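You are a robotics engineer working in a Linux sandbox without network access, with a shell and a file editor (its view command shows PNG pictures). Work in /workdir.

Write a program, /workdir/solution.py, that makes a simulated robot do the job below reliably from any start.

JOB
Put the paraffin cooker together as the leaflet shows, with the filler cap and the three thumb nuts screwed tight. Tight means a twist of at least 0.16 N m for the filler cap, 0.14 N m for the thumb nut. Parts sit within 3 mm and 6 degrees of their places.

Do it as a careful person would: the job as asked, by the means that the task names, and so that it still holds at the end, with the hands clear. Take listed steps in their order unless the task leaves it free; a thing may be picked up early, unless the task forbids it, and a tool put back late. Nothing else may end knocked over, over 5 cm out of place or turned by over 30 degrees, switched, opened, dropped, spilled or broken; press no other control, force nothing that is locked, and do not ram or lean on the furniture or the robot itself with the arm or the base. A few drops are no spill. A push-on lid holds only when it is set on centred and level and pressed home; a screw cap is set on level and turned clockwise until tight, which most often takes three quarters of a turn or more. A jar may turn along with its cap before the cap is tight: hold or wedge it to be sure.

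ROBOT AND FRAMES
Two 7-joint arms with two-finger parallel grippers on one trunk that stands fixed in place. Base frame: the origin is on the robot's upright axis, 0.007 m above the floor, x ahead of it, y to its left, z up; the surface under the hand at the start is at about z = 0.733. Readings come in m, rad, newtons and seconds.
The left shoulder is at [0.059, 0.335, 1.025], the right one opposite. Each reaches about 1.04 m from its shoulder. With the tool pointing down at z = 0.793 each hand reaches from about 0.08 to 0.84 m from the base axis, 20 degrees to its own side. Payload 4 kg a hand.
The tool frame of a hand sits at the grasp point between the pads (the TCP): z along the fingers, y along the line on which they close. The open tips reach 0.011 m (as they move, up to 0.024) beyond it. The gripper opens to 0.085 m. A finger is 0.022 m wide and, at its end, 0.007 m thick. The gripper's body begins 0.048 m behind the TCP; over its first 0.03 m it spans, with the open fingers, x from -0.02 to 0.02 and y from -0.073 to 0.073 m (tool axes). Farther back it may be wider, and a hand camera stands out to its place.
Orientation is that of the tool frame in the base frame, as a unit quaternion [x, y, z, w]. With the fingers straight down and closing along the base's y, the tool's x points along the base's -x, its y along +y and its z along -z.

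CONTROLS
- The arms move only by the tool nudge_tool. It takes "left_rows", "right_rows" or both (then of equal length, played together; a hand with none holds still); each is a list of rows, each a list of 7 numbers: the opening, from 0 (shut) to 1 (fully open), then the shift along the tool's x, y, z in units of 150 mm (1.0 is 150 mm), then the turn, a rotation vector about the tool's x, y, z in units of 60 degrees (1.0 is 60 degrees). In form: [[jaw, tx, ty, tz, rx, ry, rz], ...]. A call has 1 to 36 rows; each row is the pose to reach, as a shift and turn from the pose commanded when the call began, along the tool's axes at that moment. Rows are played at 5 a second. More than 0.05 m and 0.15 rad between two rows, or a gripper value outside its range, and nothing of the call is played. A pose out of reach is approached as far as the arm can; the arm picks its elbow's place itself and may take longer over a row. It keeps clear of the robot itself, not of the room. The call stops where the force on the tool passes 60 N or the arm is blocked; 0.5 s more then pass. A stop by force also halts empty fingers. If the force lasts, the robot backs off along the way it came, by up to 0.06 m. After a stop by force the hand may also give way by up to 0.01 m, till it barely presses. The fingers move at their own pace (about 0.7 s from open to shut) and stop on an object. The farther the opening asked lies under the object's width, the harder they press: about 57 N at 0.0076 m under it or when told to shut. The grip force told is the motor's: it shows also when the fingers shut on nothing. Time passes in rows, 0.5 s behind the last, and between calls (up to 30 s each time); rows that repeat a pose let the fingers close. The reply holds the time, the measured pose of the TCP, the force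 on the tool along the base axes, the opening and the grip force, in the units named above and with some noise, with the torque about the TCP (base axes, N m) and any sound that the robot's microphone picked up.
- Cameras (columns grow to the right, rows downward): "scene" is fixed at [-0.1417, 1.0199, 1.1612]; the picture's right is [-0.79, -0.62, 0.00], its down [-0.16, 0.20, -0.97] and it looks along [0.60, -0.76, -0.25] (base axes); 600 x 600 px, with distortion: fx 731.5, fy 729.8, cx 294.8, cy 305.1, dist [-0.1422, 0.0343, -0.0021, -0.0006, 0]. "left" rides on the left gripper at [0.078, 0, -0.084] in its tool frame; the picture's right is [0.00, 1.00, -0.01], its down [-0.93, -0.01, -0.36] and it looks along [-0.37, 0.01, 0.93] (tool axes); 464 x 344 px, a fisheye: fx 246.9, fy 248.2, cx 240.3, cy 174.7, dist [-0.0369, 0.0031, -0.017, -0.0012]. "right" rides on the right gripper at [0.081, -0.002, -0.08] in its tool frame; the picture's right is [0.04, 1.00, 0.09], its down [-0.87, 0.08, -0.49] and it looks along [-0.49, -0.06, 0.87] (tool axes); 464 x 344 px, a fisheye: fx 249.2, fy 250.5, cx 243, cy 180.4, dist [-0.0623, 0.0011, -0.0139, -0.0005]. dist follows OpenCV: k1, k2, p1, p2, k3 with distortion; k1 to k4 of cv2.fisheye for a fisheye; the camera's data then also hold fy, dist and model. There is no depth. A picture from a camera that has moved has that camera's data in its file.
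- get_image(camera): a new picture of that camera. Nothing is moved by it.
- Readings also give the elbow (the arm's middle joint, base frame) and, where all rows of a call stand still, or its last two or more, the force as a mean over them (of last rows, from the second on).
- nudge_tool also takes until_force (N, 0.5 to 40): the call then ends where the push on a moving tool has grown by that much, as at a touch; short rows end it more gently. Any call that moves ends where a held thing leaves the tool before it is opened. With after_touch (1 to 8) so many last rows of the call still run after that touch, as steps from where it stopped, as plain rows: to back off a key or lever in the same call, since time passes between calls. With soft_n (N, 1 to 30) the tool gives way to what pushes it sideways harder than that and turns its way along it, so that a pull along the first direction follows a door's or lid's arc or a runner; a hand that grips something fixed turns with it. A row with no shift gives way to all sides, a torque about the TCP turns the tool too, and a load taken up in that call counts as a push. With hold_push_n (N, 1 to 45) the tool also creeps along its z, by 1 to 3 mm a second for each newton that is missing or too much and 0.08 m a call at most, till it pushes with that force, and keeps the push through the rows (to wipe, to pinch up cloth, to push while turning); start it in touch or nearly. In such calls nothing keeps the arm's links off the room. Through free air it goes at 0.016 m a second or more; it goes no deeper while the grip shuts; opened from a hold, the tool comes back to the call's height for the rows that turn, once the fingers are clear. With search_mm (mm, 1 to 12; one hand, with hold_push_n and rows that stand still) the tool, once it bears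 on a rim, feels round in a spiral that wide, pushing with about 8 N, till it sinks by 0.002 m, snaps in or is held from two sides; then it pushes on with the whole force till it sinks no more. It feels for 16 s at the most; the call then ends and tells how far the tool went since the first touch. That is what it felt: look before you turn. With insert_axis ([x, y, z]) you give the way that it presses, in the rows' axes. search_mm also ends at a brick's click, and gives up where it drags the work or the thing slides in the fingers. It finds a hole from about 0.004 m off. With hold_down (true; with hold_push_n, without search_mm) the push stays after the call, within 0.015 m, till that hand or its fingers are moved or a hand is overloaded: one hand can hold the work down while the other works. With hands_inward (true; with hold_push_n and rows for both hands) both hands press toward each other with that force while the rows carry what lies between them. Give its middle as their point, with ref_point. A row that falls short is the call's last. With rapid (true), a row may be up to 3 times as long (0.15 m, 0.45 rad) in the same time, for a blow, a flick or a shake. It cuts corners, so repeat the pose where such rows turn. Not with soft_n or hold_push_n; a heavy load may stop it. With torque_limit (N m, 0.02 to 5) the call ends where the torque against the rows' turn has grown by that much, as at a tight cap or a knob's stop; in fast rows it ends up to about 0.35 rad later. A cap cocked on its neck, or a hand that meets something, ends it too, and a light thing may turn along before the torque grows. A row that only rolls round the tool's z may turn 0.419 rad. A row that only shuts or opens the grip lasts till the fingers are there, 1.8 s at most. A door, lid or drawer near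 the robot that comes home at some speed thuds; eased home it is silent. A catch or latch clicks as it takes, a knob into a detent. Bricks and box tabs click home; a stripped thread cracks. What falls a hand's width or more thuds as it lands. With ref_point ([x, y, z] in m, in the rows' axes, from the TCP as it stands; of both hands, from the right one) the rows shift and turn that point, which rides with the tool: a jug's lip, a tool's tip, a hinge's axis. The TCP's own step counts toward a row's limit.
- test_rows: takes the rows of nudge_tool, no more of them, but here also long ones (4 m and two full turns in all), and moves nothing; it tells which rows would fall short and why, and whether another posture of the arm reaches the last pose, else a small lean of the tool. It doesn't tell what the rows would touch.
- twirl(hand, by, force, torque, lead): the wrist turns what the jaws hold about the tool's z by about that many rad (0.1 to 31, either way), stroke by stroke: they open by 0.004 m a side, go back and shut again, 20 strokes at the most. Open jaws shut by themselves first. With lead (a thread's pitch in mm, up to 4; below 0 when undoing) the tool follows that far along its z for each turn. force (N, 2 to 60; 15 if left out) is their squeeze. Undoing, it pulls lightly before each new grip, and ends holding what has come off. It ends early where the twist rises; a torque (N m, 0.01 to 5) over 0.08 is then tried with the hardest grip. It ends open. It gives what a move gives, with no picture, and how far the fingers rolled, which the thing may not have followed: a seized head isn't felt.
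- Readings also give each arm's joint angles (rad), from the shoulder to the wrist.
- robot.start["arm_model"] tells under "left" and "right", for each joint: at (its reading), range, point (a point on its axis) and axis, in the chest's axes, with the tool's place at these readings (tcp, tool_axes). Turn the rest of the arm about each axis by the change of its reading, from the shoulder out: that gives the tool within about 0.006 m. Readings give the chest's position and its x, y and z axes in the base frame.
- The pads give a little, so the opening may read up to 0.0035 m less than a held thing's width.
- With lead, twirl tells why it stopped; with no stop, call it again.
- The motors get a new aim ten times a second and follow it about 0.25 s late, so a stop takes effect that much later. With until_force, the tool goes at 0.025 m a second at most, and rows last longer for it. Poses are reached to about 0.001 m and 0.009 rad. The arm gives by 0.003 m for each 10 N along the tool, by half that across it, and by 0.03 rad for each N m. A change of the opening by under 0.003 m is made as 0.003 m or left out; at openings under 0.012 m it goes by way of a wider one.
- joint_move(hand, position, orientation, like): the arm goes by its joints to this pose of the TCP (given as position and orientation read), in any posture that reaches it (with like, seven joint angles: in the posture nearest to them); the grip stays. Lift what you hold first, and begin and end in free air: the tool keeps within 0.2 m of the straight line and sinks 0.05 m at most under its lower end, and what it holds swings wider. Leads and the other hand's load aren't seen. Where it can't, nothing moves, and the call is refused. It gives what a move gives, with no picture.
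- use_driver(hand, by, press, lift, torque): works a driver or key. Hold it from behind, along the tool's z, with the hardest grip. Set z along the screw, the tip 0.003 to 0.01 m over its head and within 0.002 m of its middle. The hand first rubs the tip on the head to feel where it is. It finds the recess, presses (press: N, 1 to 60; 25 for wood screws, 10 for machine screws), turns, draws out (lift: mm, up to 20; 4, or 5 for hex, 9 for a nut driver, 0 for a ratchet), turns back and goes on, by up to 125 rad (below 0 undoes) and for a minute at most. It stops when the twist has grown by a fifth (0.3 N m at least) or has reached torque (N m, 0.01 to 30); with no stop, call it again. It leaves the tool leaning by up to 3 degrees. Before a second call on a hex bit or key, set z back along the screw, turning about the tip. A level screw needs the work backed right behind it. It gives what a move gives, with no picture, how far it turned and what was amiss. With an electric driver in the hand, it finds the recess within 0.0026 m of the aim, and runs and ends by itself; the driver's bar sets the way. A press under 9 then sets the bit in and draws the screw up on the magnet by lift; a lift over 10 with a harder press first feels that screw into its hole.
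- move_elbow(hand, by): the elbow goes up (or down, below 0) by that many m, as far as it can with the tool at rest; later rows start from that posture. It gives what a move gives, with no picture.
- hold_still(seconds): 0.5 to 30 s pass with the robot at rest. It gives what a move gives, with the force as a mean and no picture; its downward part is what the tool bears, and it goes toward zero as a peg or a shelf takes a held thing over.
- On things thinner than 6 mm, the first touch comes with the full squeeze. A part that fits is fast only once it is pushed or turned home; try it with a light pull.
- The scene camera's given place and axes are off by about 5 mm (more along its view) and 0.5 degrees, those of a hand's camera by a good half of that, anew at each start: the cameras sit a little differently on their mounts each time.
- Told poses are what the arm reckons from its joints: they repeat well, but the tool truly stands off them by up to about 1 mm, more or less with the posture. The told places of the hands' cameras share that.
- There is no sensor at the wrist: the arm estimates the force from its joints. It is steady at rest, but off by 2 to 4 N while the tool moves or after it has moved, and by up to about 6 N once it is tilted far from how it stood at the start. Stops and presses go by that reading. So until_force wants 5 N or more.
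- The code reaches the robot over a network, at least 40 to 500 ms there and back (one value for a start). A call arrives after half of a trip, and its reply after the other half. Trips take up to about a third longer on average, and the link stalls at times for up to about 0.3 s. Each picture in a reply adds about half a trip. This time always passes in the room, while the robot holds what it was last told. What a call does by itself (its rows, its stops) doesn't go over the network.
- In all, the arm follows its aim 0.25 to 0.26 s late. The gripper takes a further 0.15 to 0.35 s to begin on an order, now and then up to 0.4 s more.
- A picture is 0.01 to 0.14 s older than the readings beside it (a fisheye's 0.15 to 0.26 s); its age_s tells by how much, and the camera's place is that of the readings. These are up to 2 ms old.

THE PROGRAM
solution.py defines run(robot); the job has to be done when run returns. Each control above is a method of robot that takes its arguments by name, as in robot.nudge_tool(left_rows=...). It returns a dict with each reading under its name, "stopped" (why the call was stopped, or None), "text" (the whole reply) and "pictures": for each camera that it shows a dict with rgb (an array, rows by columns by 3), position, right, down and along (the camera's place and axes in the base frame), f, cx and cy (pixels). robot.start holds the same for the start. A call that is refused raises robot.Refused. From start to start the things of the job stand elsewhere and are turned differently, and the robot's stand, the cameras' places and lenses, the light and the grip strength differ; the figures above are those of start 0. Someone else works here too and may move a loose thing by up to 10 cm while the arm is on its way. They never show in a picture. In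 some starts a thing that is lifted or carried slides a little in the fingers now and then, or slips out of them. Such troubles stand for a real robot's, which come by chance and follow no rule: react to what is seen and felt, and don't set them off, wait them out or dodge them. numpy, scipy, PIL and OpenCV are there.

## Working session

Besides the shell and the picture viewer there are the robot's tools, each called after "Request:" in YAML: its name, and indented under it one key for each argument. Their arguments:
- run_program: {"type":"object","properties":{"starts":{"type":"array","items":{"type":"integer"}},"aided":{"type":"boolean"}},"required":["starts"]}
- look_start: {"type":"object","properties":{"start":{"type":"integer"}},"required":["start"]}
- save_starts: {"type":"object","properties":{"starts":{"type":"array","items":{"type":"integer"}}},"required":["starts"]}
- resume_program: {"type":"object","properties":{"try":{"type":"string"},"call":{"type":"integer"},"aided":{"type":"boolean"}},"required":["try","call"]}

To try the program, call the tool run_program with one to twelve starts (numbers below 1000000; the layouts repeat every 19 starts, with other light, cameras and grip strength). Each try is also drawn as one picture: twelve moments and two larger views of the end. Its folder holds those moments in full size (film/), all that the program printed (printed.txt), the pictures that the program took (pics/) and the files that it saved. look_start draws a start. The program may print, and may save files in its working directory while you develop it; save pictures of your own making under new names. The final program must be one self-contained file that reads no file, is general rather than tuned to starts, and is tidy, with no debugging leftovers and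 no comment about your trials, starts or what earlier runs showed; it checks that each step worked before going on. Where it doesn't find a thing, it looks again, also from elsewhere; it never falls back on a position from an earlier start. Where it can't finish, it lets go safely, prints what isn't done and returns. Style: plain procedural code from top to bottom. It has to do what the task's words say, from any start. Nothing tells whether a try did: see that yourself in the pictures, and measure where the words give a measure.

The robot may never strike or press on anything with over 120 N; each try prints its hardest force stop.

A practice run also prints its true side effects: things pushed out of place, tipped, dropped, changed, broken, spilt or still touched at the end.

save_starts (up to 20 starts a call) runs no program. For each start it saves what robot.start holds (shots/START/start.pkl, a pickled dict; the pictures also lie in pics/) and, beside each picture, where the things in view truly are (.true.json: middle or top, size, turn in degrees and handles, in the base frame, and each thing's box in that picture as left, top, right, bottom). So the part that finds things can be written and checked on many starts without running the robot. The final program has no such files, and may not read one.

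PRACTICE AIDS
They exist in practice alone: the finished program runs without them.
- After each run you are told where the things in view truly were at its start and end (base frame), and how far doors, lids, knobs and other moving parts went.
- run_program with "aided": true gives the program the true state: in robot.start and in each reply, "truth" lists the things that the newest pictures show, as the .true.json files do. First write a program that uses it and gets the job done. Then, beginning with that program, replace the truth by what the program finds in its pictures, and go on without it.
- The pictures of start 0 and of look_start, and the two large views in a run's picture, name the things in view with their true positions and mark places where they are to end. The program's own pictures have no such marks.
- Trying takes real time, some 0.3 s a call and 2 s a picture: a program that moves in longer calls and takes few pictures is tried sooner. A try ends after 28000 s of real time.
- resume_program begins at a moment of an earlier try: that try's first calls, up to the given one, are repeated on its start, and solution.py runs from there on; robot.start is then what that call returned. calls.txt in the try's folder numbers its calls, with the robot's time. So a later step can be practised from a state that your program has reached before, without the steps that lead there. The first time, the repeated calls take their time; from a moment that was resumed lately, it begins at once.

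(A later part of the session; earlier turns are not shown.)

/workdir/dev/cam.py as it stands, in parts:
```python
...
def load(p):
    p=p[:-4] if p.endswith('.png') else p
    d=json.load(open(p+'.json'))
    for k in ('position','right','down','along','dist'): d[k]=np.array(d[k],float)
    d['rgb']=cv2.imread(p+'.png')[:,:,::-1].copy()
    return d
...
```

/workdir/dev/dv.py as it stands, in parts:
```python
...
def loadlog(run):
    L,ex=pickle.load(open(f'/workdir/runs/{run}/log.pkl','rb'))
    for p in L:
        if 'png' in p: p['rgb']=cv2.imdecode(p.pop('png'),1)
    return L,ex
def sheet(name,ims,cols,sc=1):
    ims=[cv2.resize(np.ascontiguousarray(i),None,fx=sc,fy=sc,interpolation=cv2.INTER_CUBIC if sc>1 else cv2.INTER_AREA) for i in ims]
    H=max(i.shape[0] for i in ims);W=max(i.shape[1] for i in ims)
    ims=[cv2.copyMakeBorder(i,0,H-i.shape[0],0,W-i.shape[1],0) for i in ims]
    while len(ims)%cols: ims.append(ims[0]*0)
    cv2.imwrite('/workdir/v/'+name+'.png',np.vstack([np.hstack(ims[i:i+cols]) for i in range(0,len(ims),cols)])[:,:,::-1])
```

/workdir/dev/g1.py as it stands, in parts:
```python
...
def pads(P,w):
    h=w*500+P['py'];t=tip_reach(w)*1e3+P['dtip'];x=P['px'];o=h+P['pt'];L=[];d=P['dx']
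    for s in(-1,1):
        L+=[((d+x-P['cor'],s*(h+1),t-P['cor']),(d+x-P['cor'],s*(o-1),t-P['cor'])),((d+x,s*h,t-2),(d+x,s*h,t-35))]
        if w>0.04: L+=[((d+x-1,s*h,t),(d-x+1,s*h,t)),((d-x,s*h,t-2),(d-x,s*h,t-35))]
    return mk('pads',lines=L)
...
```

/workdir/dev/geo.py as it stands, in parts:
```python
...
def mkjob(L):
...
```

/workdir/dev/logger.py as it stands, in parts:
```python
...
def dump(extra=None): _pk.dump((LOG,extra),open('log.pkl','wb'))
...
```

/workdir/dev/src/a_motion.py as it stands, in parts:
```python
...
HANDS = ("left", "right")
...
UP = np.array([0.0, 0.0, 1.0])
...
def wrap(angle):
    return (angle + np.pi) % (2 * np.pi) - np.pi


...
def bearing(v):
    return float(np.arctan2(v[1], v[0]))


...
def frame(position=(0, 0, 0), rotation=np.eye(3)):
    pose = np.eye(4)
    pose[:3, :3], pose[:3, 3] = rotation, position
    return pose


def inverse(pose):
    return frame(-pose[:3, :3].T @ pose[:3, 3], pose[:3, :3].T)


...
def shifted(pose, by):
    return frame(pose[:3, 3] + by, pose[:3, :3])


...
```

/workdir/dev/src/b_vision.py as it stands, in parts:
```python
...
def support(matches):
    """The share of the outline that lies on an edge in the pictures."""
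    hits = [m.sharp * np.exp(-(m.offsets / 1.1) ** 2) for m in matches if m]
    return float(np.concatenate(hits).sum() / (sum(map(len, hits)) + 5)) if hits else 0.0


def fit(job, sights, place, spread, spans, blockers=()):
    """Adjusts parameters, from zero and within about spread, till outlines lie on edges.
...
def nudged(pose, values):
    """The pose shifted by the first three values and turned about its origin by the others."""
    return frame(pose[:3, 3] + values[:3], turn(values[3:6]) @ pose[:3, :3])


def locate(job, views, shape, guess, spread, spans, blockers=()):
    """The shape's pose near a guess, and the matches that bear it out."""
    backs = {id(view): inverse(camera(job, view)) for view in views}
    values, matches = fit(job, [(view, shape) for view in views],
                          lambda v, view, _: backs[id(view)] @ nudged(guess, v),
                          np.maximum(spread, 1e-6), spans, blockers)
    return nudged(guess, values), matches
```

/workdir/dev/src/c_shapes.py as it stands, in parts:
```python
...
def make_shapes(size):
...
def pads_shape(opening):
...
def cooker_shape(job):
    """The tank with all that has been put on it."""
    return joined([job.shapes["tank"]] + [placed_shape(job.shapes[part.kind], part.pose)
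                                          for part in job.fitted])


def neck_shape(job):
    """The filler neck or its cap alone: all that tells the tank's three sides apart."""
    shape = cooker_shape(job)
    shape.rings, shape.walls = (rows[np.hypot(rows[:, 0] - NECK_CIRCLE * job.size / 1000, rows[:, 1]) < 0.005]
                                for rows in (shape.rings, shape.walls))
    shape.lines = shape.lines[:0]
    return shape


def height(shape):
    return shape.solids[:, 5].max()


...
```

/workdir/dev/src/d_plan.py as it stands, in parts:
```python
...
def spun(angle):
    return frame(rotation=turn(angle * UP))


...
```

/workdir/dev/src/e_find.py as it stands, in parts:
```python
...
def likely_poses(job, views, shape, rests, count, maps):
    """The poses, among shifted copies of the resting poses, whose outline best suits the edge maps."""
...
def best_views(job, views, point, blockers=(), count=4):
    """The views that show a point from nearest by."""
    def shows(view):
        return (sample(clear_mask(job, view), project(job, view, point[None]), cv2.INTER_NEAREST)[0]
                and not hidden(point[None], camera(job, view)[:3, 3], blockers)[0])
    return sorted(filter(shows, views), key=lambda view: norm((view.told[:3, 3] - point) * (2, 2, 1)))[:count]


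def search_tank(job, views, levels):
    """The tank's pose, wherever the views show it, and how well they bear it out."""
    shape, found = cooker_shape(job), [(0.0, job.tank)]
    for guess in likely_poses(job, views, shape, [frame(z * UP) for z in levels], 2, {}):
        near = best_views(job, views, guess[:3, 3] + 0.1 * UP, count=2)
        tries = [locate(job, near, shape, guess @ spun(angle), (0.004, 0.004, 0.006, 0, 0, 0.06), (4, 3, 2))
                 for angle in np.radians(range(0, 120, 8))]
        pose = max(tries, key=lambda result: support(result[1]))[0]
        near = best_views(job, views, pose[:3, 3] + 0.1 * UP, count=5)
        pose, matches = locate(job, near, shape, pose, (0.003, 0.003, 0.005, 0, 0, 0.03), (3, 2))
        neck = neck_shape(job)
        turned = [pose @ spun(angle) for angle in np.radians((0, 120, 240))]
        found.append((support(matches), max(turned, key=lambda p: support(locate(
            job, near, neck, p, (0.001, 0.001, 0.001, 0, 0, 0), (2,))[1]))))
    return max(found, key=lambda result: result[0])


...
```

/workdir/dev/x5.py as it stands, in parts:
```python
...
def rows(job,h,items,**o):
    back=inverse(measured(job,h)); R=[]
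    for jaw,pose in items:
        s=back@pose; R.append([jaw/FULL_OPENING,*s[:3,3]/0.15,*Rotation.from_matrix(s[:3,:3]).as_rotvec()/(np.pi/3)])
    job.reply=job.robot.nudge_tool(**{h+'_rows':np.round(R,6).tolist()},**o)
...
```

```bash
cd /workdir/dev; cat x1.py; echo ------; cat x6.py; echo -----; cat logger.py; echo ----; cat dv.py; echo ----; cat geo.py; echo ---; cat d1.py
```

```text
def calibrate(job):
    views=[]
    for hand in HANDS:
        centre=job.tank[:3,3]; yaw=outward(job,hand,centre)
        lean=next(l for l in LEANS if strain(job,hand,frame(centre+0.23*UP-0.03*heading(yaw),attitude(yaw,l)))<0.3 or l==LEANS[-1])
        over=frame(centre+0.23*UP-0.03*heading(yaw),attitude(yaw,lean))
        for roll,opening in ((-1.6,0.085),(0,0.05),(1.6,0.02)):
            job.jaw[hand]=opening
            travel(job,hand,over@spun(roll)); views.append(snapshot(job,hand))
        mounts=[inverse(v.read)@v.told for v in views if v.hand==hand]
        job.mount[hand]=frame(np.mean(mounts,0)[:3,3],Rotation.from_matrix(np.array(mounts)[:,:3,:3]).mean().as_matrix())
        travel(job,hand,park_pose(hand))
    number={id(v):i for i,v in enumerate(views)}
    def fix(values,hand): return nudged(np.eye(4),values[7+6*HANDS.index(hand):])
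    def place(values,view,shape):
        if shape.name=='pads': return inverse(job.mount[view.hand]@fix(values,view.hand))
        tank=shifted(nudged(job.tank,values),values[19+3*number[id(view)]:][:3])
        tank[:3,:3]*=1+values[6]
        return inverse(view.told@fix(values,view.hand))@tank
    spread=[.006,.006,.006,.002,.002,.03,.02]+([.003]*3+[.006]*3)*2+[.0002]*3*len(views)
    values,matches=fit(job,[(v,job.shapes['tank']) for v in views]+[(v,pads_shape(v.opening)) for v in views],place,spread,(8,6,5,4,3,2,2,1.5))
    dbg('cal',values[:19]*1e3,[round(support([m]),2) for m in matches])
    job.tank=nudged(job.tank,values); job.size*=1+values[6]; job.shapes=make_shapes(job.size)
    job.fix={h:fix(values,h) for h in HANDS}
    dbg('size',job.size,six(job.tank))

def held_solids(job,hand):
    part=job.held[hand]
    if not part: return ()
    return placed_shape(job.shapes[part.kind],measured(job,hand)@part.pose).solids

def see_tank(job,hand,view):
    pose,m=locate(job,[view],cooker_shape(job),job.tank,[.002,.002,.001,0,0,.01],(5,3,2,1.5),held_solids(job,hand))
    dbg('  tank',view.n,dif(pose,job.tank),round(support(m),2),len(m[0].points) if m[0] else 0)
    job.tank=pose

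def see_held(job,hand,view):
    part=job.held[hand]; back=inverse(job.mount[hand]@job.fix[hand])
    pivot=frame([0,0,0.015])
    def at(v): return nudged(pivot,v)@inverse(pivot)@part.pose
    for sp in ([.003]*3+[.05,.05,1e-6],[.0002,.0002,.0001]+[.005,.005,1e-6 if part.kind!='stand' else .01]):
        v,m=fit(job,[(view,job.shapes[part.kind])],lambda v,*_:back@at(v),sp,(4,3,2,1.5))
        dbg('  held',view.n,(v[:3]*1e3).round(1),np.degrees(v[3:]).round(1),round(support(m),2))
    if part.kind in('chimney','wide sleeve','stand'): part.pose=at(v)

def pick(job,hand,part,grip):
    shape=job.shapes[part.kind]; job.jaw[hand]=width(job,part.kind)+PICK_GAP
    tool=part.pose@grip
    aside=(part.pose-tool@job.mount[hand])[:3,3]*(1,1,0)
    views=[]
    for by in (aside,0*UP):
        travel(job,hand,shifted(tool,by+0.02*UP)); views.append(snapshot(job,hand))
    sp=[.004,.004,.003,0,0,.05*(part.kind=='stand')]
    pose,m=locate(job,views,shape,part.pose,sp,(6,4,3,2)); dbg('  part',views[0].n,dif(pose,part.pose),[round(support([k]),2) for k in m]); part.pose=pose
    for up in (0.012,0):
        ok=move(job,hand,shifted(part.pose@grip,up*UP),step=0.005,rest=2*(up==0),until_force=10); st(job,hand,'  down')
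    dbg('  err',dif(measured(job,hand),part.pose@grip))
    views.append(snapshot(job,hand))
    pose,m=locate(job,views,shape,part.pose,sp,(3,2,1.5)); dbg('  part',dif(pose,part.pose),[round(support([k]),2) for k in m]); part.pose=pose
    set_jaw(job,hand,0); st(job,hand,'  shut')
    job.loose=[p for p in job.loose if p is not part]; job.held[hand]=part
    part.pose=inverse(tool_at(job,views[-1]))@part.pose
    dbg('  inhand',dif(part.pose,inverse(grip)))
    part.pose[1,3]=inverse(grip)[1,3]
    move(job,hand,shifted(measured(job,hand),0.025*UP),step=0.01,rest=2); st(job,hand,'  lift')
    see_held(job,hand,snapshot(job,hand))

def put(job,hand,seat,mouth,spin):
    part=job.held[hand]
    def tool(up): return shifted(job.tank@seat@spin,up*UP)@inverse(part.pose)
    travel(job,hand,tool(mouth+0.02)); st(job,hand,'  over')
    v=snapshot(job,hand); see_held(job,hand,v); see_tank(job,hand,v)
    move(job,hand,tool(mouth+0.012),step=0.015,rest=2)
    v=snapshot(job,hand); see_tank(job,hand,v)
    for up in (0.008,0.005,0.003):
        move(job,hand,tool(mouth+up)); dbg('  err',dif(measured(job,hand)@part.pose,tool(mouth+up)@part.pose))
    for up in ([0.03,0.012] if mouth>0.04 else [])+[-0.004]:
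        ok=move(job,hand,tool(up),step=0.002 if up<0 else 0.005,until_force=7); st(job,hand,'  in')
        dbg('  at',dif(measured(job,hand)@part.pose,tool(0)@part.pose))
        if not ok: break
    if part.kind not in('chimney',):
        play(job,hand,[measured(job,hand)]*8,hold_push_n=15); st(job,hand,'  push')
        dbg('  at',dif(measured(job,hand)@part.pose,tool(0)@part.pose))
    if part.kind in('cap','nut'): return
    set_jaw(job,hand,width(job,part.kind)+RELEASE_GAP); st(job,hand,'  open')
    job.held[hand]=None; part.pose=seat; job.fitted.append(part)
    travel(job,hand,shifted(measured(job,hand),0.03*UP)); v=snapshot(job,hand); see_tank(job,hand,v)

def run(robot):
    job=new_job(robot)
    try: work(job)
    finally: dump({k:v for k,v in vars(job).items() if k in('fix','mount','tank','size','loose','fitted','held','jaw')})
def work(job):
    Z=0.749
    job.size=1.02; job.shapes=make_shapes(job.size); job.tank=frame([0.543,-0.066,Z],turn(np.radians(73)*UP))
    P={'cap':[(0.643,-0.452)],'chimney':[(0.706,-0.343)],'spreader':[(0.461,-0.392)],'narrow sleeve':[(0.459,-0.298)],'stand':[(0.698,0.188)],'spacer':[(0.362,0.194),(0.363,0.235),(0.374,0.149)],
       'wick':[(0.298,-0.198),(0.306,-0.111),(0.38,-0.145),(0.459,-0.517),(0.506,-0.567),(0.544,-0.349)],'wide sleeve':[(0.629,-0.561)],'nut':[(0.506,0.301),(0.3946,0.3455),(0.339,-0.0646)]}
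    job.loose=[SimpleNamespace(kind=k,pose=frame([*c,Z+0.012*(k=='spacer')])) for k in P for c in P[k]]
    for p in job.loose:
        if p.kind=='stand': p.pose=frame([0.6994,0.1904,Z],turn(np.radians(62.6)*UP))
    job.fitted=[]; job.held={h:None for h in HANDS}; job.clutter=np.zeros((0,3)); job.fix={h:np.eye(4) for h in HANDS}; job.mount={}
    for h in HANDS: unwind(job,h)
    calibrate(job)
    steps=[('cap',(NECK_CIRCLE,0),60,72.2)]+[('wick',t,62.4,80) for t in TUBES]+[('narrow sleeve',(0,0),60,102),('wide sleeve',(0,0),60,141.5),('chimney',(0,0),66,141.5),('spreader',(0,0),133.9,141.5)]
    steps+=[('spacer',r,60,ROD_TOP) for r in RODS]+[('stand',(0,0),148.2,ROD_TOP)]+[('nut',r,155.7,ROD_TOP) for r in RODS]
    for kind,xy,z,top in steps:
        TAG[0]=kind
        seat=frame(np.array([*xy,z])*job.size/1000); mouth=(top-z)*job.size/1000
        t0=_tm.time()
        for part in job.loose:
            if part.kind==kind:
                plan=plan_transfer(job,part,shifted(job.tank@seat,0.003*UP),max(mouth+0.04,0.2-seat[2,3]))
                if plan: break
        if not plan: dbg(kind,'no plan'); continue
        hand,take,give=plan
        dbg('==',kind,hand,angles(job,hand,part.pose@take),angles(job,hand,job.tank@seat@give),'plan s',round(_tm.time()-t0,1))
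        o=OTHER[hand]
        if norm((measured(job,o)-park_pose(o))[:3,3])>0.05: travel(job,o,park_pose(o))
        pick(job,hand,part,take)
        put(job,hand,seat,mouth,give@inverse(take))
        if kind in('cap','nut'):
            set_jaw(job,hand,width(job,kind)+RELEASE_GAP); job.held[hand]=None; part.pose=seat; job.fitted.append(part); snapshot(job,hand)
            travel(job,hand,shifted(measured(job,hand),0.03*UP)); v=snapshot(job,hand); see_tank(job,hand,v)
    travel(job,hand,park_pose(hand))
------

def run(robot):
    job=new_job(robot); T={}
    for h in HANDS:
        p=measured(job,h); move(job,h,shifted(p,(1.1-p[2,3])*UP)); unwind(job,h)
    for h in HANDS:
        TAG[0]='survey'
        for row,(x,H,lean) in enumerate(((0.44,0.33,0.1),(0.58,0.35,0.4),(0.72,0.44,0.6))):
            for y in np.linspace(0.55,0.05,6)[::(-1)**row]:
                if not move(job,h,frame([x,y*SIDE[h],0.74+H],attitude(0,lean))@frame([-0.08,0,0.084]),rest=2): print('short',x,y)
                snapshot(job,h)
        tank=[t for q in LOG for t in q['truth'] or [] if 'tank' in t['name']]+[t for t in robot.start['truth'] if 'tank' in t['name']]
        centre=np.array([*tank[0]['centre'][:2],tank[0]['foot_top_z'][0]]); yaw=outward(job,h,centre); TAG[0]='roll'
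        overs=[frame(centre+0.22*UP-(0.02+0.16*l)*heading(yaw),attitude(yaw,l)) for l in LEANS]
        over=min(overs,key=lambda p:strain(job,h,p)+p[2,2]*5)
        for roll,opening in ((-1.5,0.085),(0,0.05),(1.5,0.02)):
            job.jaw[h]=opening
            if not move(job,h,over@spun(roll),rest=2): print('short roll')
            snapshot(job,h)
        move(job,h,park_pose(h))
    dump(robot.start['truth'])
-----


# ---- dev logging
import pickle as _pk, time as _tm
np.set_printoptions(precision=4,suppress=True,linewidth=200)
T0=_tm.time(); LOG=[]; TAG=['']
def snapshot(job,h):
    rep=job.robot.get_image(camera=h); pic=rep['pictures'][h]
    q=dict(pic); q.pop('rgb'); q['png']=cv2.imencode('.png',pic['rgb'])[1]
    q.update(tag=TAG[0],hand=h,tools={k:measured(job,k) for k in HANDS},openings={k:job.reply[k+'_opening'] for k in HANDS},clock=job.reply['clock'],truth=rep.get('truth'))
    LOG.append(q)
    v=make_view(h,pic,measured(job,h),job.reply[h+'_opening']); v.n=len(LOG)-1
    return v
def dump(extra=None): _pk.dump((LOG,extra),open('log.pkl','wb'))
def extra(r):
    return {k:str(v)[:90] for k,v in r.items() if not (k in('text','pictures','truth','clock','arm_model') or k.startswith(('left_','right_','chest','stopped in')) or 'allow a turn' in k or v is None)}
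OUT=open('dbg.txt','w')
def dbg(*a): print(*a,file=OUT,flush=True)
def st(job,h,tag=''):
    r=job.reply
    dbg(tag,h[0],'t',r['clock'],'W',round(_tm.time()-T0),'p',r[h+'_position'],'F',r[h+'_ft_force'],r[h+'_ft_torque'],'w',r[h+'_opening'],r[h+'_grip_force'],extra(r) or '')
def six(T): return np.r_[T[:3,3]*1e3,np.degrees(Rotation.from_matrix(T[:3,:3]).as_rotvec())].round(1)
def dif(A,B): return np.r_[(A-B)[:3,3]*1e3,np.degrees(Rotation.from_matrix(A[:3,:3]@B[:3,:3].T).as_rotvec())].round(1)
----
import pickle,cv2,numpy as np,glob,sys,os
np.set_printoptions(precision=4,suppress=True,linewidth=200)
def lib(parts='abcdefg'):
    g={}
    for f in sorted(glob.glob('/workdir/dev/src/*.py')):
        if os.path.basename(f)[0] in parts: exec(compile(open(f).read(),f,'exec'),g)
    return g
def loadlog(run):
    L,ex=pickle.load(open(f'/workdir/runs/{run}/log.pkl','rb'))
    for p in L:
        if 'png' in p: p['rgb']=cv2.imdecode(p.pop('png'),1)
    return L,ex
def sheet(name,ims,cols,sc=1):
    ims=[cv2.resize(np.ascontiguousarray(i),None,fx=sc,fy=sc,interpolation=cv2.INTER_CUBIC if sc>1 else cv2.INTER_AREA) for i in ims]
    H=max(i.shape[0] for i in ims);W=max(i.shape[1] for i in ims)
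    ims=[cv2.copyMakeBorder(i,0,H-i.shape[0],0,W-i.shape[1],0) for i in ims]
    while len(ims)%cols: ims.append(ims[0]*0)
    cv2.imwrite('/workdir/v/'+name+'.png',np.vstack([np.hstack(ims[i:i+cols]) for i in range(0,len(ims),cols)])[:,:,::-1])
----
from dv import *
from types import SimpleNamespace as NS
G=lib(); globals().update(G)
def mkjob(L):
    job=NS(mount={},fix={h:np.eye(4) for h in HANDS})
    for h in HANDS:
        Ms=[inverse(p['tools'][h])@frame(p['position'],np.array([p['right'],p['down'],p['along']]).T) for p in L if p['hand']==h]
        job.mount[h]=frame(np.median([m[:3,3] for m in Ms],0),Rotation.from_matrix([m[:3,:3] for m in Ms]).mean().as_matrix()) if Ms else np.eye(4)
    job.views=[]
    for p in L:
        v=make_view(p['hand'],p,p['tools'][p['hand']],p['openings'][p['hand']]); v.tag=p['tag']; v.tools=p['tools']; v.rgb=p['rgb']; v.info=p.get('info'); job.views.append(v)
    return job
def mk(name,rings=(),walls=(),solids=(),lines=()):
    return NS(name=name,rings=np.array(rings,float).reshape(-1,4)/1e3,walls=np.array(walls,float).reshape(-1,5)/1e3,solids=np.array(solids,float).reshape(-1,6)/1e3,lines=np.array(lines,float).reshape(-1,2,3)/1e3)
def one(s,kind,i):
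    d=dict(name=s.name,rings=[],walls=[],lines=[],solids=s.solids); d[kind]=[getattr(s,kind)[i]]; return NS(**d)
def bundle(items,P,free,spans):
    """items: (job,view,shapefn(P),placefn(P),keys); P dict; free: dict name->sigma"""
    names=list(free); P0=dict(P)
    for span in spans:
        J=[];o=[];w=[]
        for job,v,sf,pf,keys in items:
            keys=[k for k in keys if k in free]
            s=sf(P);T=pf(P)
            pert=[(sf(Q),pf(Q)) for Q in ({**P,k:P[k]+free[k]*1e-3} for k in keys)]
            for kind in('rings','walls','lines'):
                for i,a in enumerate(getattr(s,kind)):
                    try: m=match_edges(job,v,one(s,kind,i),T,span,masked=s.name!='pads')
                    except ValueError: m=None
                    if not m: continue
                    j=np.zeros((len(m.points),len(names)),'f4')
                    for k,(s2,T2) in zip(keys,pert):
                        b=getattr(s2,kind)[i];p=m.points.copy()
                        if kind=='lines':
                            t=np.linalg.norm(p-a[0],axis=1)/norm(a[1]-a[0]); p=b[0]+np.outer(t,b[1]-b[0])
                        else:
                            p[:,:2]=b[:2]+(p[:,:2]-a[:2])*b[2]/a[2]
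                            if kind=='rings': p[:,2]=b[3]
                        j[:,names.index(k)]=((pixels(v,apply(T2,p))-m.places)*m.normals).sum(1)*1e3
                    J.append(j);o.append(m.offsets);w.append(m.sharp)
        J=np.concatenate(J);o=np.concatenate(o);w=np.concatenate(w)
        x=np.array([(P[k]-P0[k])/free[k] for k in names]);st=0*x
        for wd in(1,.6,.4,.4):
            W=w**2/(1+((o-J@st)/(wd*span))**2)**2; JW=J.T*W
            st=np.linalg.solve(JW@J+np.eye(len(x)),JW@o-x)
        for k,d in zip(names,st): P[k]+=d*free[k]
    print('n',len(o),'med res',np.median(np.abs(o-J@st)[w>0.5]))
    return P
def overlay(job,v,pairs,sc=3,crop=True,masked=True):
    im=cv2.resize(v.rgb,None,fx=sc,fy=sc,interpolation=cv2.INTER_CUBIC);A=[]
    for s,T in pairs:
        m=match_edges(job,v,s,T,2,masked=masked and s.name!='pads')
        if not m: continue
        for p,o,sh in zip((m.places+0.5)*sc-0.5,m.offsets,m.sharp):
            cv2.circle(im,(int(p[0]*16),int(p[1]*16)),10,(0,80,255) if abs(o)<1 and sh>0.4 else (255,0,0),-1,cv2.LINE_AA,4);A.append(p)
    if crop and A:
        A=np.array(A);lo=np.maximum(A.min(0)-10*sc,0).astype(int);hi=(A.max(0)+10*sc).astype(int);im=im[lo[1]:hi[1],lo[0]:hi[0]]
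    return im
def fixof(P,pre): return frame([P[pre+k] for k in 'xyz'],turn([P[pre+k] for k in 'abc']))
---
from geo import *
import time
TR=pickle.load(open('TR.pkl','rb'))
for s in map(int,sys.argv[1:]):
    L,ex=loadlog(f'014_start{s}'); job=mkjob(L); job.size=1.0; job.shapes=make_shapes(1.0); job.fitted=[]; job.tank=frame([0.6,0,0.74])
    V=[v for v in job.views if v.tag=='survey']; t=[t for t in TR[s] if 'tank' in t['name']][0]
    def err(p): return np.r_[(p[:2,3]-t['centre'][:2])*1e3,(p[2,3]-t['foot_top_z'][0])*1e3,np.degrees(wrap(bearing(p[:3,0])-np.radians(t['yaw']-90)))].round(1)
    t0=time.time(); q,job.tank=search_tank(job,V,np.arange(0.722,0.76,0.006)); e0=err(job.tank); t1=time.time()
    q2=calibrate(job,[v for v in job.views if v.tag=='roll'])
    print(s,round(q,2),e0,round(q2,2),err(job.tank),round(job.size,3),round((t['size'][0]+t['size'][2])/0.3802,3),[(job.fix[h][:3,3]*1e3).round(1) for h in HANDS],round(t1-t0,1),round(time.time()-t1,1),flush=True)
    pickle.dump((job.tank,job.size,job.fix),open(f'cal{s}.pkl','wb'))
```

```bash
cd /workdir/dev; cat x5.py; echo; echo ----; cat state.py; ls ../runs | head -50; python - <<'E'
import pickle
TR=pickle.load(open('TR.pkl','rb'))
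for t in TR[19]: print(t)
E
```

```text
def held_solids(job,hand):
    part=job.held[hand]
    if not part: return ()
    return placed_shape(job.shapes[part.kind],measured(job,hand)@part.pose).solids

def see_tank(job,hand,view):
    pose,m=locate(job,[view],cooker_shape(job),job.tank,[.002,.002,.001,0,0,.01],(5,3,2,1.5),held_solids(job,hand))
    dbg('  tank',view.n,dif(pose,job.tank),round(support(m),2),len(m[0].points) if m[0] else 0)
    job.tank=pose

STATE.update(shapes=make_shapes(STATE["size"]),clutter=np.zeros((0,3)))
def rows(job,h,items,**o):
    back=inverse(measured(job,h)); R=[]
    for jaw,pose in items:
        s=back@pose; R.append([jaw/FULL_OPENING,*s[:3,3]/0.15,*Rotation.from_matrix(s[:3,:3]).as_rotvec()/(np.pi/3)])
    job.reply=job.robot.nudge_tool(**{h+'_rows':np.round(R,6).tolist()},**o)
def run(robot):
    job=new_job(robot); vars(job).update(STATE); dbg(_tm.ctime())
    try:
        part=[p for p in job.fitted if p.kind=='nut'][1]; part.pose=shifted(part.pose,0.0075*UP); h='right'; w=0.033; job.jaw[h]=w
        st(job,h,'start')
        def G(y): return frame((job.tank@part.pose)[:3,3])@spun(y)@grip_pose(job,'nut',0)
        o='left'; stand=[p for p in job.fitted if p.kind=='stand'][0]; nut=[p for p in job.fitted if p.kind=='nut'][0]
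        R=job.tank[:3,:3]
        for name,pt,yaw,lean,wd,back in (('fin',(0.08,0,0.166),np.pi,0.6,0.0055,0.04*UP),('nut',(*nut.pose[:2,3],0.17),np.pi,0.6,0.023,0.04*UP),('spacer',(*nut.pose[:2,3],0.10),-2.4,1.1,0.0142,0.06*heading(1.27-2.4+np.pi))):
            def H(): return job.tank@frame(pt,attitude(yaw,lean))@frame([0,0,-0.02])
            job.jaw[o]=wd+0.012; travel(job,o,shifted(H(),back)); move(job,o,shifted(H(),back),rest=2); see_tank(job,o,snapshot(job,o)); st(job,o,name+' over')
            move(job,o,H(),step=0.015); st(job,o,'down'); dbg(dif(measured(job,o),H()))
            set_jaw(job,o,wd+0.004); st(job,o,'near')
            set_jaw(job,o,wd-0.002); st(job,o,'shut')
            set_jaw(job,o,wd-0.002); st(job,o,'still')
            set_jaw(job,o,wd+0.012); st(job,o,'open')
            move(job,o,shifted(H(),back),step=0.02); st(job,o,'up')
    finally: dump(); dbg(_tm.ctime())

----
import sys,pickle,base64,zlib
L,ex=pickle.load(open(f'/workdir/runs/{sys.argv[1]}/log.pkl','rb'))
print('import base64,zlib\nSTATE=_pk.loads(zlib.decompress(base64.b64decode(%r)))'%base64.b64encode(zlib.compress(pickle.dumps(ex))))
002_start1
003_start1
004_start1
005_start0
005_start1
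005_start12
005_start17
005_start3
005_start8
005_start9
006_start1
007_start1
008_start1
009_start1
010_start1
011_start1
012_start1
013_start1
014_start19
014_start21
014_start22
014_start23
014_start24
014_start25
014_start26
014_start27
014_start28
014_start34
014_start36
014_start37
{'name': 'paraffin cooker tank', 'centre': [0.644, 0.046, 0.814], 'size': [0.203, 0.203, 0.163], 'yaw': 7.0, 'tilt': 0, 'foot_top_z': [0.733, 0.896]}
{'name': 'wick', 'centre': [0.64, -0.202, 0.752], 'size': [0.012, 0.012, 0.039], 'yaw': -90.0, 'tilt': 0, 'foot_top_z': [0.733, 0.772]}
{'name': 'wick', 'centre': [0.626, -0.405, 0.752], 'size': [0.012, 0.012, 0.039], 'yaw': 96.0, 'tilt': 0, 'foot_top_z': [0.733, 0.772]}
{'name': 'wick', 'centre': [0.573, -0.392, 0.752], 'size': [0.012, 0.012, 0.039], 'yaw': -31.0, 'tilt': 0, 'foot_top_z': [0.733, 0.772]}
{'name': 'wick', 'centre': [0.61, -0.171, 0.752], 'size': [0.012, 0.012, 0.039], 'yaw': -165.0, 'tilt': 0, 'foot_top_z': [0.733, 0.772]}
{'name': 'wick', 'centre': [0.422, -0.112, 0.752], 'size': [0.012, 0.012, 0.039], 'yaw': 111.0, 'tilt': 0, 'foot_top_z': [0.733, 0.772]}
{'name': 'wick', 'centre': [0.658, -0.331, 0.752], 'size': [0.012, 0.012, 0.039], 'yaw': 21.0, 'tilt': 0, 'foot_top_z': [0.733, 0.772]}
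{'name': 'narrow burner sleeve', 'centre': [0.48, -0.101, 0.772], 'size': [0.051, 0.051, 0.078], 'yaw': -88.0, 'tilt': 0, 'foot_top_z': [0.733, 0.812]}
{'name': 'wide burner sleeve', 'centre': [0.878, -0.129, 0.772], 'size': [0.094, 0.094, 0.078], 'yaw': 108.0, 'tilt': 0, 'foot_top_z': [0.733, 0.812]}
{'name': 'cooker chimney', 'centre': [0.757, -0.386, 0.774], 'size': [0.118, 0.118, 0.081], 'yaw': -166.0, 'tilt': 0, 'foot_top_z': [0.733, 0.814]}
{'name': 'flame spreader', 'centre': [0.616, -0.25, 0.745], 'size': [0.057, 0.057, 0.024], 'yaw': -117.0, 'tilt': 0, 'foot_top_z': [0.733, 0.757]}
{'name': 'pot stand', 'centre': [0.607, 0.298, 0.746], 'size': [0.164, 0.181, 0.027], 'yaw': 171.0, 'tilt': 0, 'foot_top_z': [0.733, 0.76]}
{'name': 'spacer', 'centre': [0.42, 0.342, 0.787], 'size': [0.013, 0.013, 0.085], 'yaw': -1.0, 'tilt': 0, 'foot_top_z': [0.744, 0.829]}
{'name': 'spacer', 'centre': [0.424, 0.284, 0.787], 'size': [0.013, 0.013, 0.085], 'yaw': 26.0, 'tilt': 0, 'foot_top_z': [0.744, 0.829]}
{'name': 'spacer', 'centre': [0.459, 0.254, 0.787], 'size': [0.013, 0.013, 0.085], 'yaw': 61.0, 'tilt': 0, 'foot_top_z': [0.744, 0.829]}
{'name': 'filler cap', 'centre': [0.466, -0.026, 0.74], 'size': [0.027, 0.027, 0.015], 'yaw': -142.0, 'tilt': 0, 'foot_top_z': [0.733, 0.748]}
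```

View /workdir/start0/pics/000_scene.png

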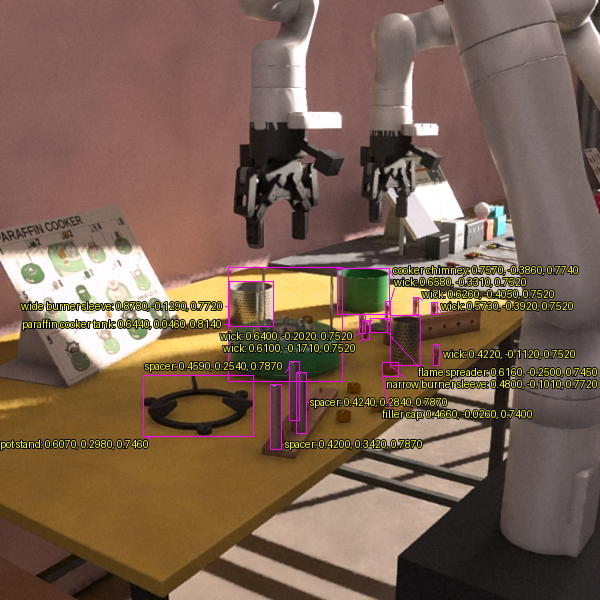

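```bash
cd /workdir/dev; python - <<'E'
from dv import *
L,ex=loadlog('014_start34')
sheet('a',[p['rgb'] for p in L],7,0.6)
E
```

```text
(no output)
```

View /workdir/v/a.png

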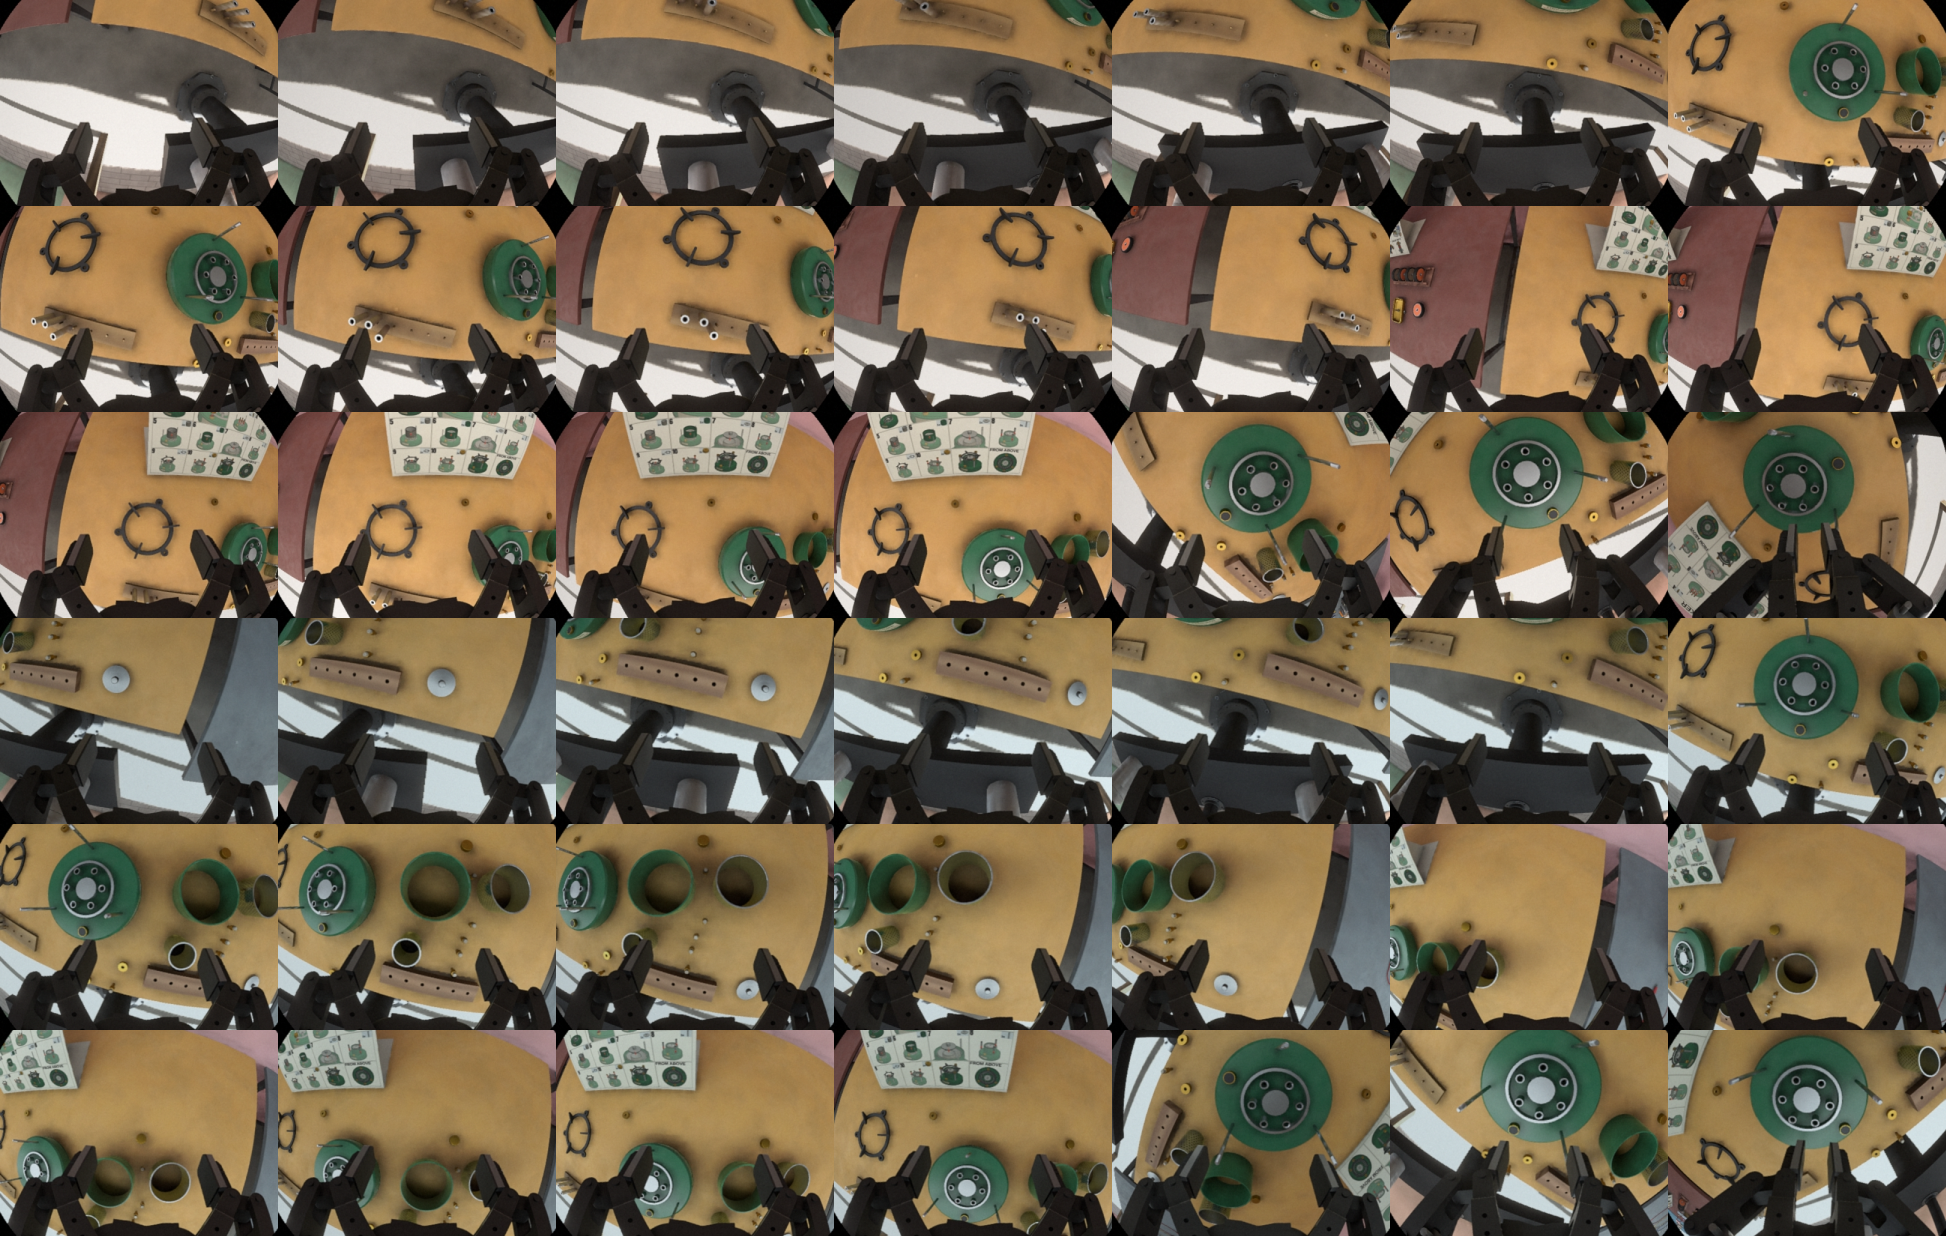

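```bash
cd /workdir/dev; python - <<'E'
import re
s=open('src/c_shapes.py').read()
old=s[s.index('def neck_shape'):s.index('def height(')]
new='''def marks_shape(job):
    """The filler neck and the rods alone: all that tells the tank's six sides apart."""
    shape = cooker_shape(job)
    shape.rings, shape.walls = (rows[np.hypot(rows[:, 0], rows[:, 1]) > 0.06] for rows in (shape.rings, shape.walls))
    return shape


'''
open('src/c_shapes.py','w').write(s.replace(old,new))
s=open('src/e_find.py').read()
old=s[s.index('def search_tank'):]
new='''def facing(job, views, pose):
    """The tank's pose, turned by those sixths of a turn that put neck and rods where they are seen."""
    marks = marks_shape(job)
    return max((pose @ spun(angle) for angle in np.radians(range(0, 360, 60))), key=lambda turned: support(
        locate(job, views, marks, turned, (0.001, 0.001, 0.003, 0, 0, 0.02), (3, 2))[1]))


def search_tank(job, views, levels):
    """How well the views bear out the tank where they show it best, and its pose there."""
    shape, found = cooker_shape(job), [(0.0, job.tank)]
    for guess in likely_poses(job, views, shape, [frame(z * UP) for z in levels], 2, {}):
        near = best_views(job, views, guess[:3, 3] + 0.1 * UP, count=2)
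        tries = [locate(job, near, shape, guess @ spun(angle), (0.004, 0.004, 0.006, 0, 0, 0.06), (4, 3, 2))
                 for angle in np.radians(range(0, 120, 10))]
        pose = max(tries, key=lambda result: support(result[1]))[0]
        near = best_views(job, views, pose[:3, 3] + 0.1 * UP, count=5)
        pose, matches = locate(job, near, shape, pose, (0.003, 0.003, 0.005, 0, 0, 0.03), (3, 2))
        found.append((support(matches), facing(job, near, pose)))
    return max(found, key=lambda result: result[0])


def calibrate(job, views):
    """Fits the tank's pose and size, and how the cameras truly sit, to views of the tank and the pads."""
    number = {id(view): i for i, view in enumerate(views)}

    def fix(values, hand):
        return nudged(np.eye(4), values[7 + 6 * HANDS.index(hand):])

    def place(values, view, shape):
        if shape.name == "pads":
            return inverse(job.mount[view.hand] @ fix(values, view.hand))
        tank = shifted(nudged(job.tank, values), values[19 + 3 * number[id(view)]:][:3])
        tank[:3, :3] *= 1 + values[6]
        return inverse(view.told @ fix(values, view.hand)) @ tank

    spread = ([0.005] * 3 + [1e-6, 1e-6, 0.03, 0.025] + ([0.002] * 3 + [0.006] * 3) * 2
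              + [0.0003] * 3 * len(views))
    sights = [(view, shape) for view in views for shape in (job.shapes["tank"], pads_shape(view.opening))]
    values, matches = fit(job, sights, place, spread, (7, 6, 5, 4, 3, 2, 2, 1.5))
    job.tank, job.size = nudged(job.tank, values), job.size * (1 + values[6])
    job.fix = {hand: fix(values, hand) for hand in HANDS}
    job.shapes = make_shapes(job.size)
    return support(matches[::2]), support(matches[1::2])
'''
open('src/e_find.py','w').write(s.replace(old,new))
E
cat > d1.py <<'E'
from geo import *
import time
TR=pickle.load(open('TR.pkl','rb'))
for s in map(int,sys.argv[1:]):
    L,ex=loadlog(f'014_start{s}'); job=mkjob(L); job.size=1.0; job.shapes=make_shapes(1.0); job.fitted=[]; job.tank=frame([0.6,0,0.74])
    V=[v for v in job.views if v.tag=='survey']; t=[t for t in TR[s] if 'tank' in t['name']][0]
    def err(p): return np.r_[(p[:2,3]-t['centre'][:2])*1e3,(p[2,3]-t['foot_top_z'][0])*1e3,np.degrees(wrap(bearing(p[:3,0])-np.radians(t['yaw']-90)))].round(1)
    t0=time.time(); q,job.tank=search_tank(job,V,np.arange(0.722,0.76,0.006)); e0=err(job.tank); t1=time.time()
    print(s,round(q,2),e0,round((t['size'][0]+t['size'][2])/0.3802,3),round(t1-t0,1))
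    R=[v for v in job.views if v.tag=='roll']
    W=R+[v for h in HANDS for v in best_views(job,[v for v in V if v.hand==h],job.tank[:3,3]+0.06*UP,count=5)[::2]]
    for k in range(2):
        job.tank=facing(job,R,job.tank)
        q2=calibrate(job,W)
        print('   ',np.round(q2,2),err(job.tank),round(job.size,3),[(job.fix[h][:3,3]*1e3).round(1) for h in HANDS],round(time.time()-t1,1),flush=True)
    pickle.dump((job.tank,job.size,job.fix),open(f'cal{s}.pkl','wb'))
E
export OMP_NUM_THREADS=1; (python d1.py 19 21 22 23 24 25 > /tmp/o1 2>&1 & python d1.py 26 27 28 34 36 37 > /tmp/o2 2>&1; wait); cat /tmp/o1 /tmp/o2
```

```text
19 0.4 [  1.    4.6 -16.2  -0.1] 0.963 12.2
    [0.8  0.67] [-0.8  0.6  0.4 -0.1] 0.962 [array([ 2.7, -0.4, -4.1]), array([ 0.8, -0.5,  4.3])] 1.5
    [0.8  0.73] [-0.9  0.6  0.6 -0.1] 0.962 [array([ 3. , -0.7, -4.6]), array([ 0.8, -0.4,  4.3])] 2.9
21 0.69 [ 1.  -1.1  1.1 -0.5] 0.999 12.2
    [0.81 0.72] [ 0.6 -0.   0.7 -0.3] 1.0 [array([-3.4,  1.9, -1.2]), array([-0.4,  0.5,  0.5])] 1.4
    [0.81 0.72] [ 0.6 -0.   0.7 -0.3] 1.0 [array([-3.4,  1.9, -1.2]), array([-0.4,  0.5,  0.5])] 2.7
22 0.51 [ 3.3  1.1 -1.5 -1. ] 0.981 12.1
    [0.76 0.7 ] [-0.3  0.   0.7 -0.2] 0.978 [array([ 0.9, -0.9,  1.8]), array([-1. ,  3. ,  2.6])] 1.4
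    [0.76 0.7 ] [-0.3  0.   0.7 -0.2] 0.978 [array([ 0.9, -0.9,  1.8]), array([-1. ,  3. ,  2.6])] 2.8
23 0.55 [-1.9  1.   2.9 -1. ] 1.013 12.5
    [0.72 0.7 ] [-1.1  0.9  1.9 -0.3] 1.01 [array([-2.4,  1.9, -1.2]), array([ 1.1, -0.4,  7.6])] 1.4
    [0.72 0.7 ] [-1.1  0.9  1.9 -0.3] 1.01 [array([-2.4,  1.9, -1.2]), array([ 1.1, -0.4,  7.6])] 2.9
24 0.48 [ 2.1  0.8 -1.  -0.3] 0.981 12.8
    [0.77 0.77] [0.1 0.7 1.  0.1] 0.978 [array([ 1.7, -0.2,  2.8]), array([0.9, 1.5, 3.7])] 1.6
    [0.77 0.77] [0.1 0.7 1.  0.1] 0.978 [array([ 1.7, -0.2,  2.8]), array([0.9, 1.5, 3.7])] 3.1
25 0.34 [ 1.9  0.2  8.2 -0.9] 1.039 12.5
    [0.69 0.75] [-0.4  0.2  0.6 -0.1] 1.039 [array([ 1.7, -0.3,  4.8]), array([ 0.8,  3.3, -3.4])] 1.5
    [0.69 0.75] [-0.4  0.2  0.6 -0. ] 1.039 [array([ 1.7, -0.3,  4.8]), array([ 0.8,  3.3, -3.4])] 2.9
26 0.37 [ 0.4 -0.3 -9.7 -3.1] 0.973 12.8
    [0.73 0.65] [ 0.8  0.4 -1.1 -0.2] 0.976 [array([1.4, 2.5, 4.6]), array([-2.3, -0.5, -1.6])] 1.4
    [0.73 0.65] [ 0.8  0.4 -1.  -0.2] 0.975 [array([1.3, 2.5, 4.6]), array([-2.3, -0.5, -1.6])] 2.7
27 0.38 [-2.5  5.   8.1 -0. ] 1.034 12.5
    [0.76 0.71] [0.2 0.1 0.7 0.2] 1.032 [array([ 0.2, -0.4,  0.7]), array([ 1.1, -2.2, -1. ])] 1.2
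    [0.76 0.71] [0.2 0.1 0.6 0.2] 1.032 [array([ 0.2, -0.4,  0.7]), array([ 1.1, -2.2, -1. ])] 2.5
28 0.45 [-0.   2.  11.8 -0.5] 1.039 12.6
    [0.82 0.72] [-0.1  0.4  0.1 -0.4] 1.04 [array([-1.7,  2. , -1. ]), array([ 2.2,  2.9, -1.8])] 1.5
    [0.82 0.72] [-0.1  0.4  0.1 -0.4] 1.04 [array([-1.7,  2. , -1. ]), array([ 2.2,  2.9, -1.8])] 3.1
34 0.7 [ 1.2 -1.6 -3.5 -0. ] 0.999 12.5
    [0.77 0.73] [ 0.7 -0.3 -0.2 -0.2] 0.999 [array([-1. ,  1.3, -1.1]), array([-1.3, -0.7, -3. ])] 1.4
    [0.77 0.73] [ 0.7 -0.3 -0.2 -0.2] 0.999 [array([-1. ,  1.3, -1.1]), array([-1.3, -0.7, -3. ])] 2.8
36 0.35 [3.3 4.  8.  0. ] 1.039 12.6
    [0.78 0.71] [-0.4 -0.4 -0.1 -0.1] 1.039 [array([ 2. ,  3.8, -1.3]), array([ 0.9, -0.1,  0. ])] 1.5
    [0.78 0.71] [-0.4 -0.4 -0.1 -0.1] 1.039 [array([ 2. ,  3.8, -1.3]), array([ 0.9, -0.1,  0. ])] 3.1
37 0.47 [ 1.7  5.2 -4.7  0.3] 0.971 13.3
    [0.79 0.61] [-0.6  0.2  0.  -0.1] 0.974 [array([3.4, 0.7, 1. ]), array([2.7, 1.4, 2.6])] 1.3
    [0.79 0.61] [-0.6  0.2  0.  -0.1] 0.973 [array([3.3, 0.7, 1. ]), array([2.7, 1.4, 2.6])] 2.6
```

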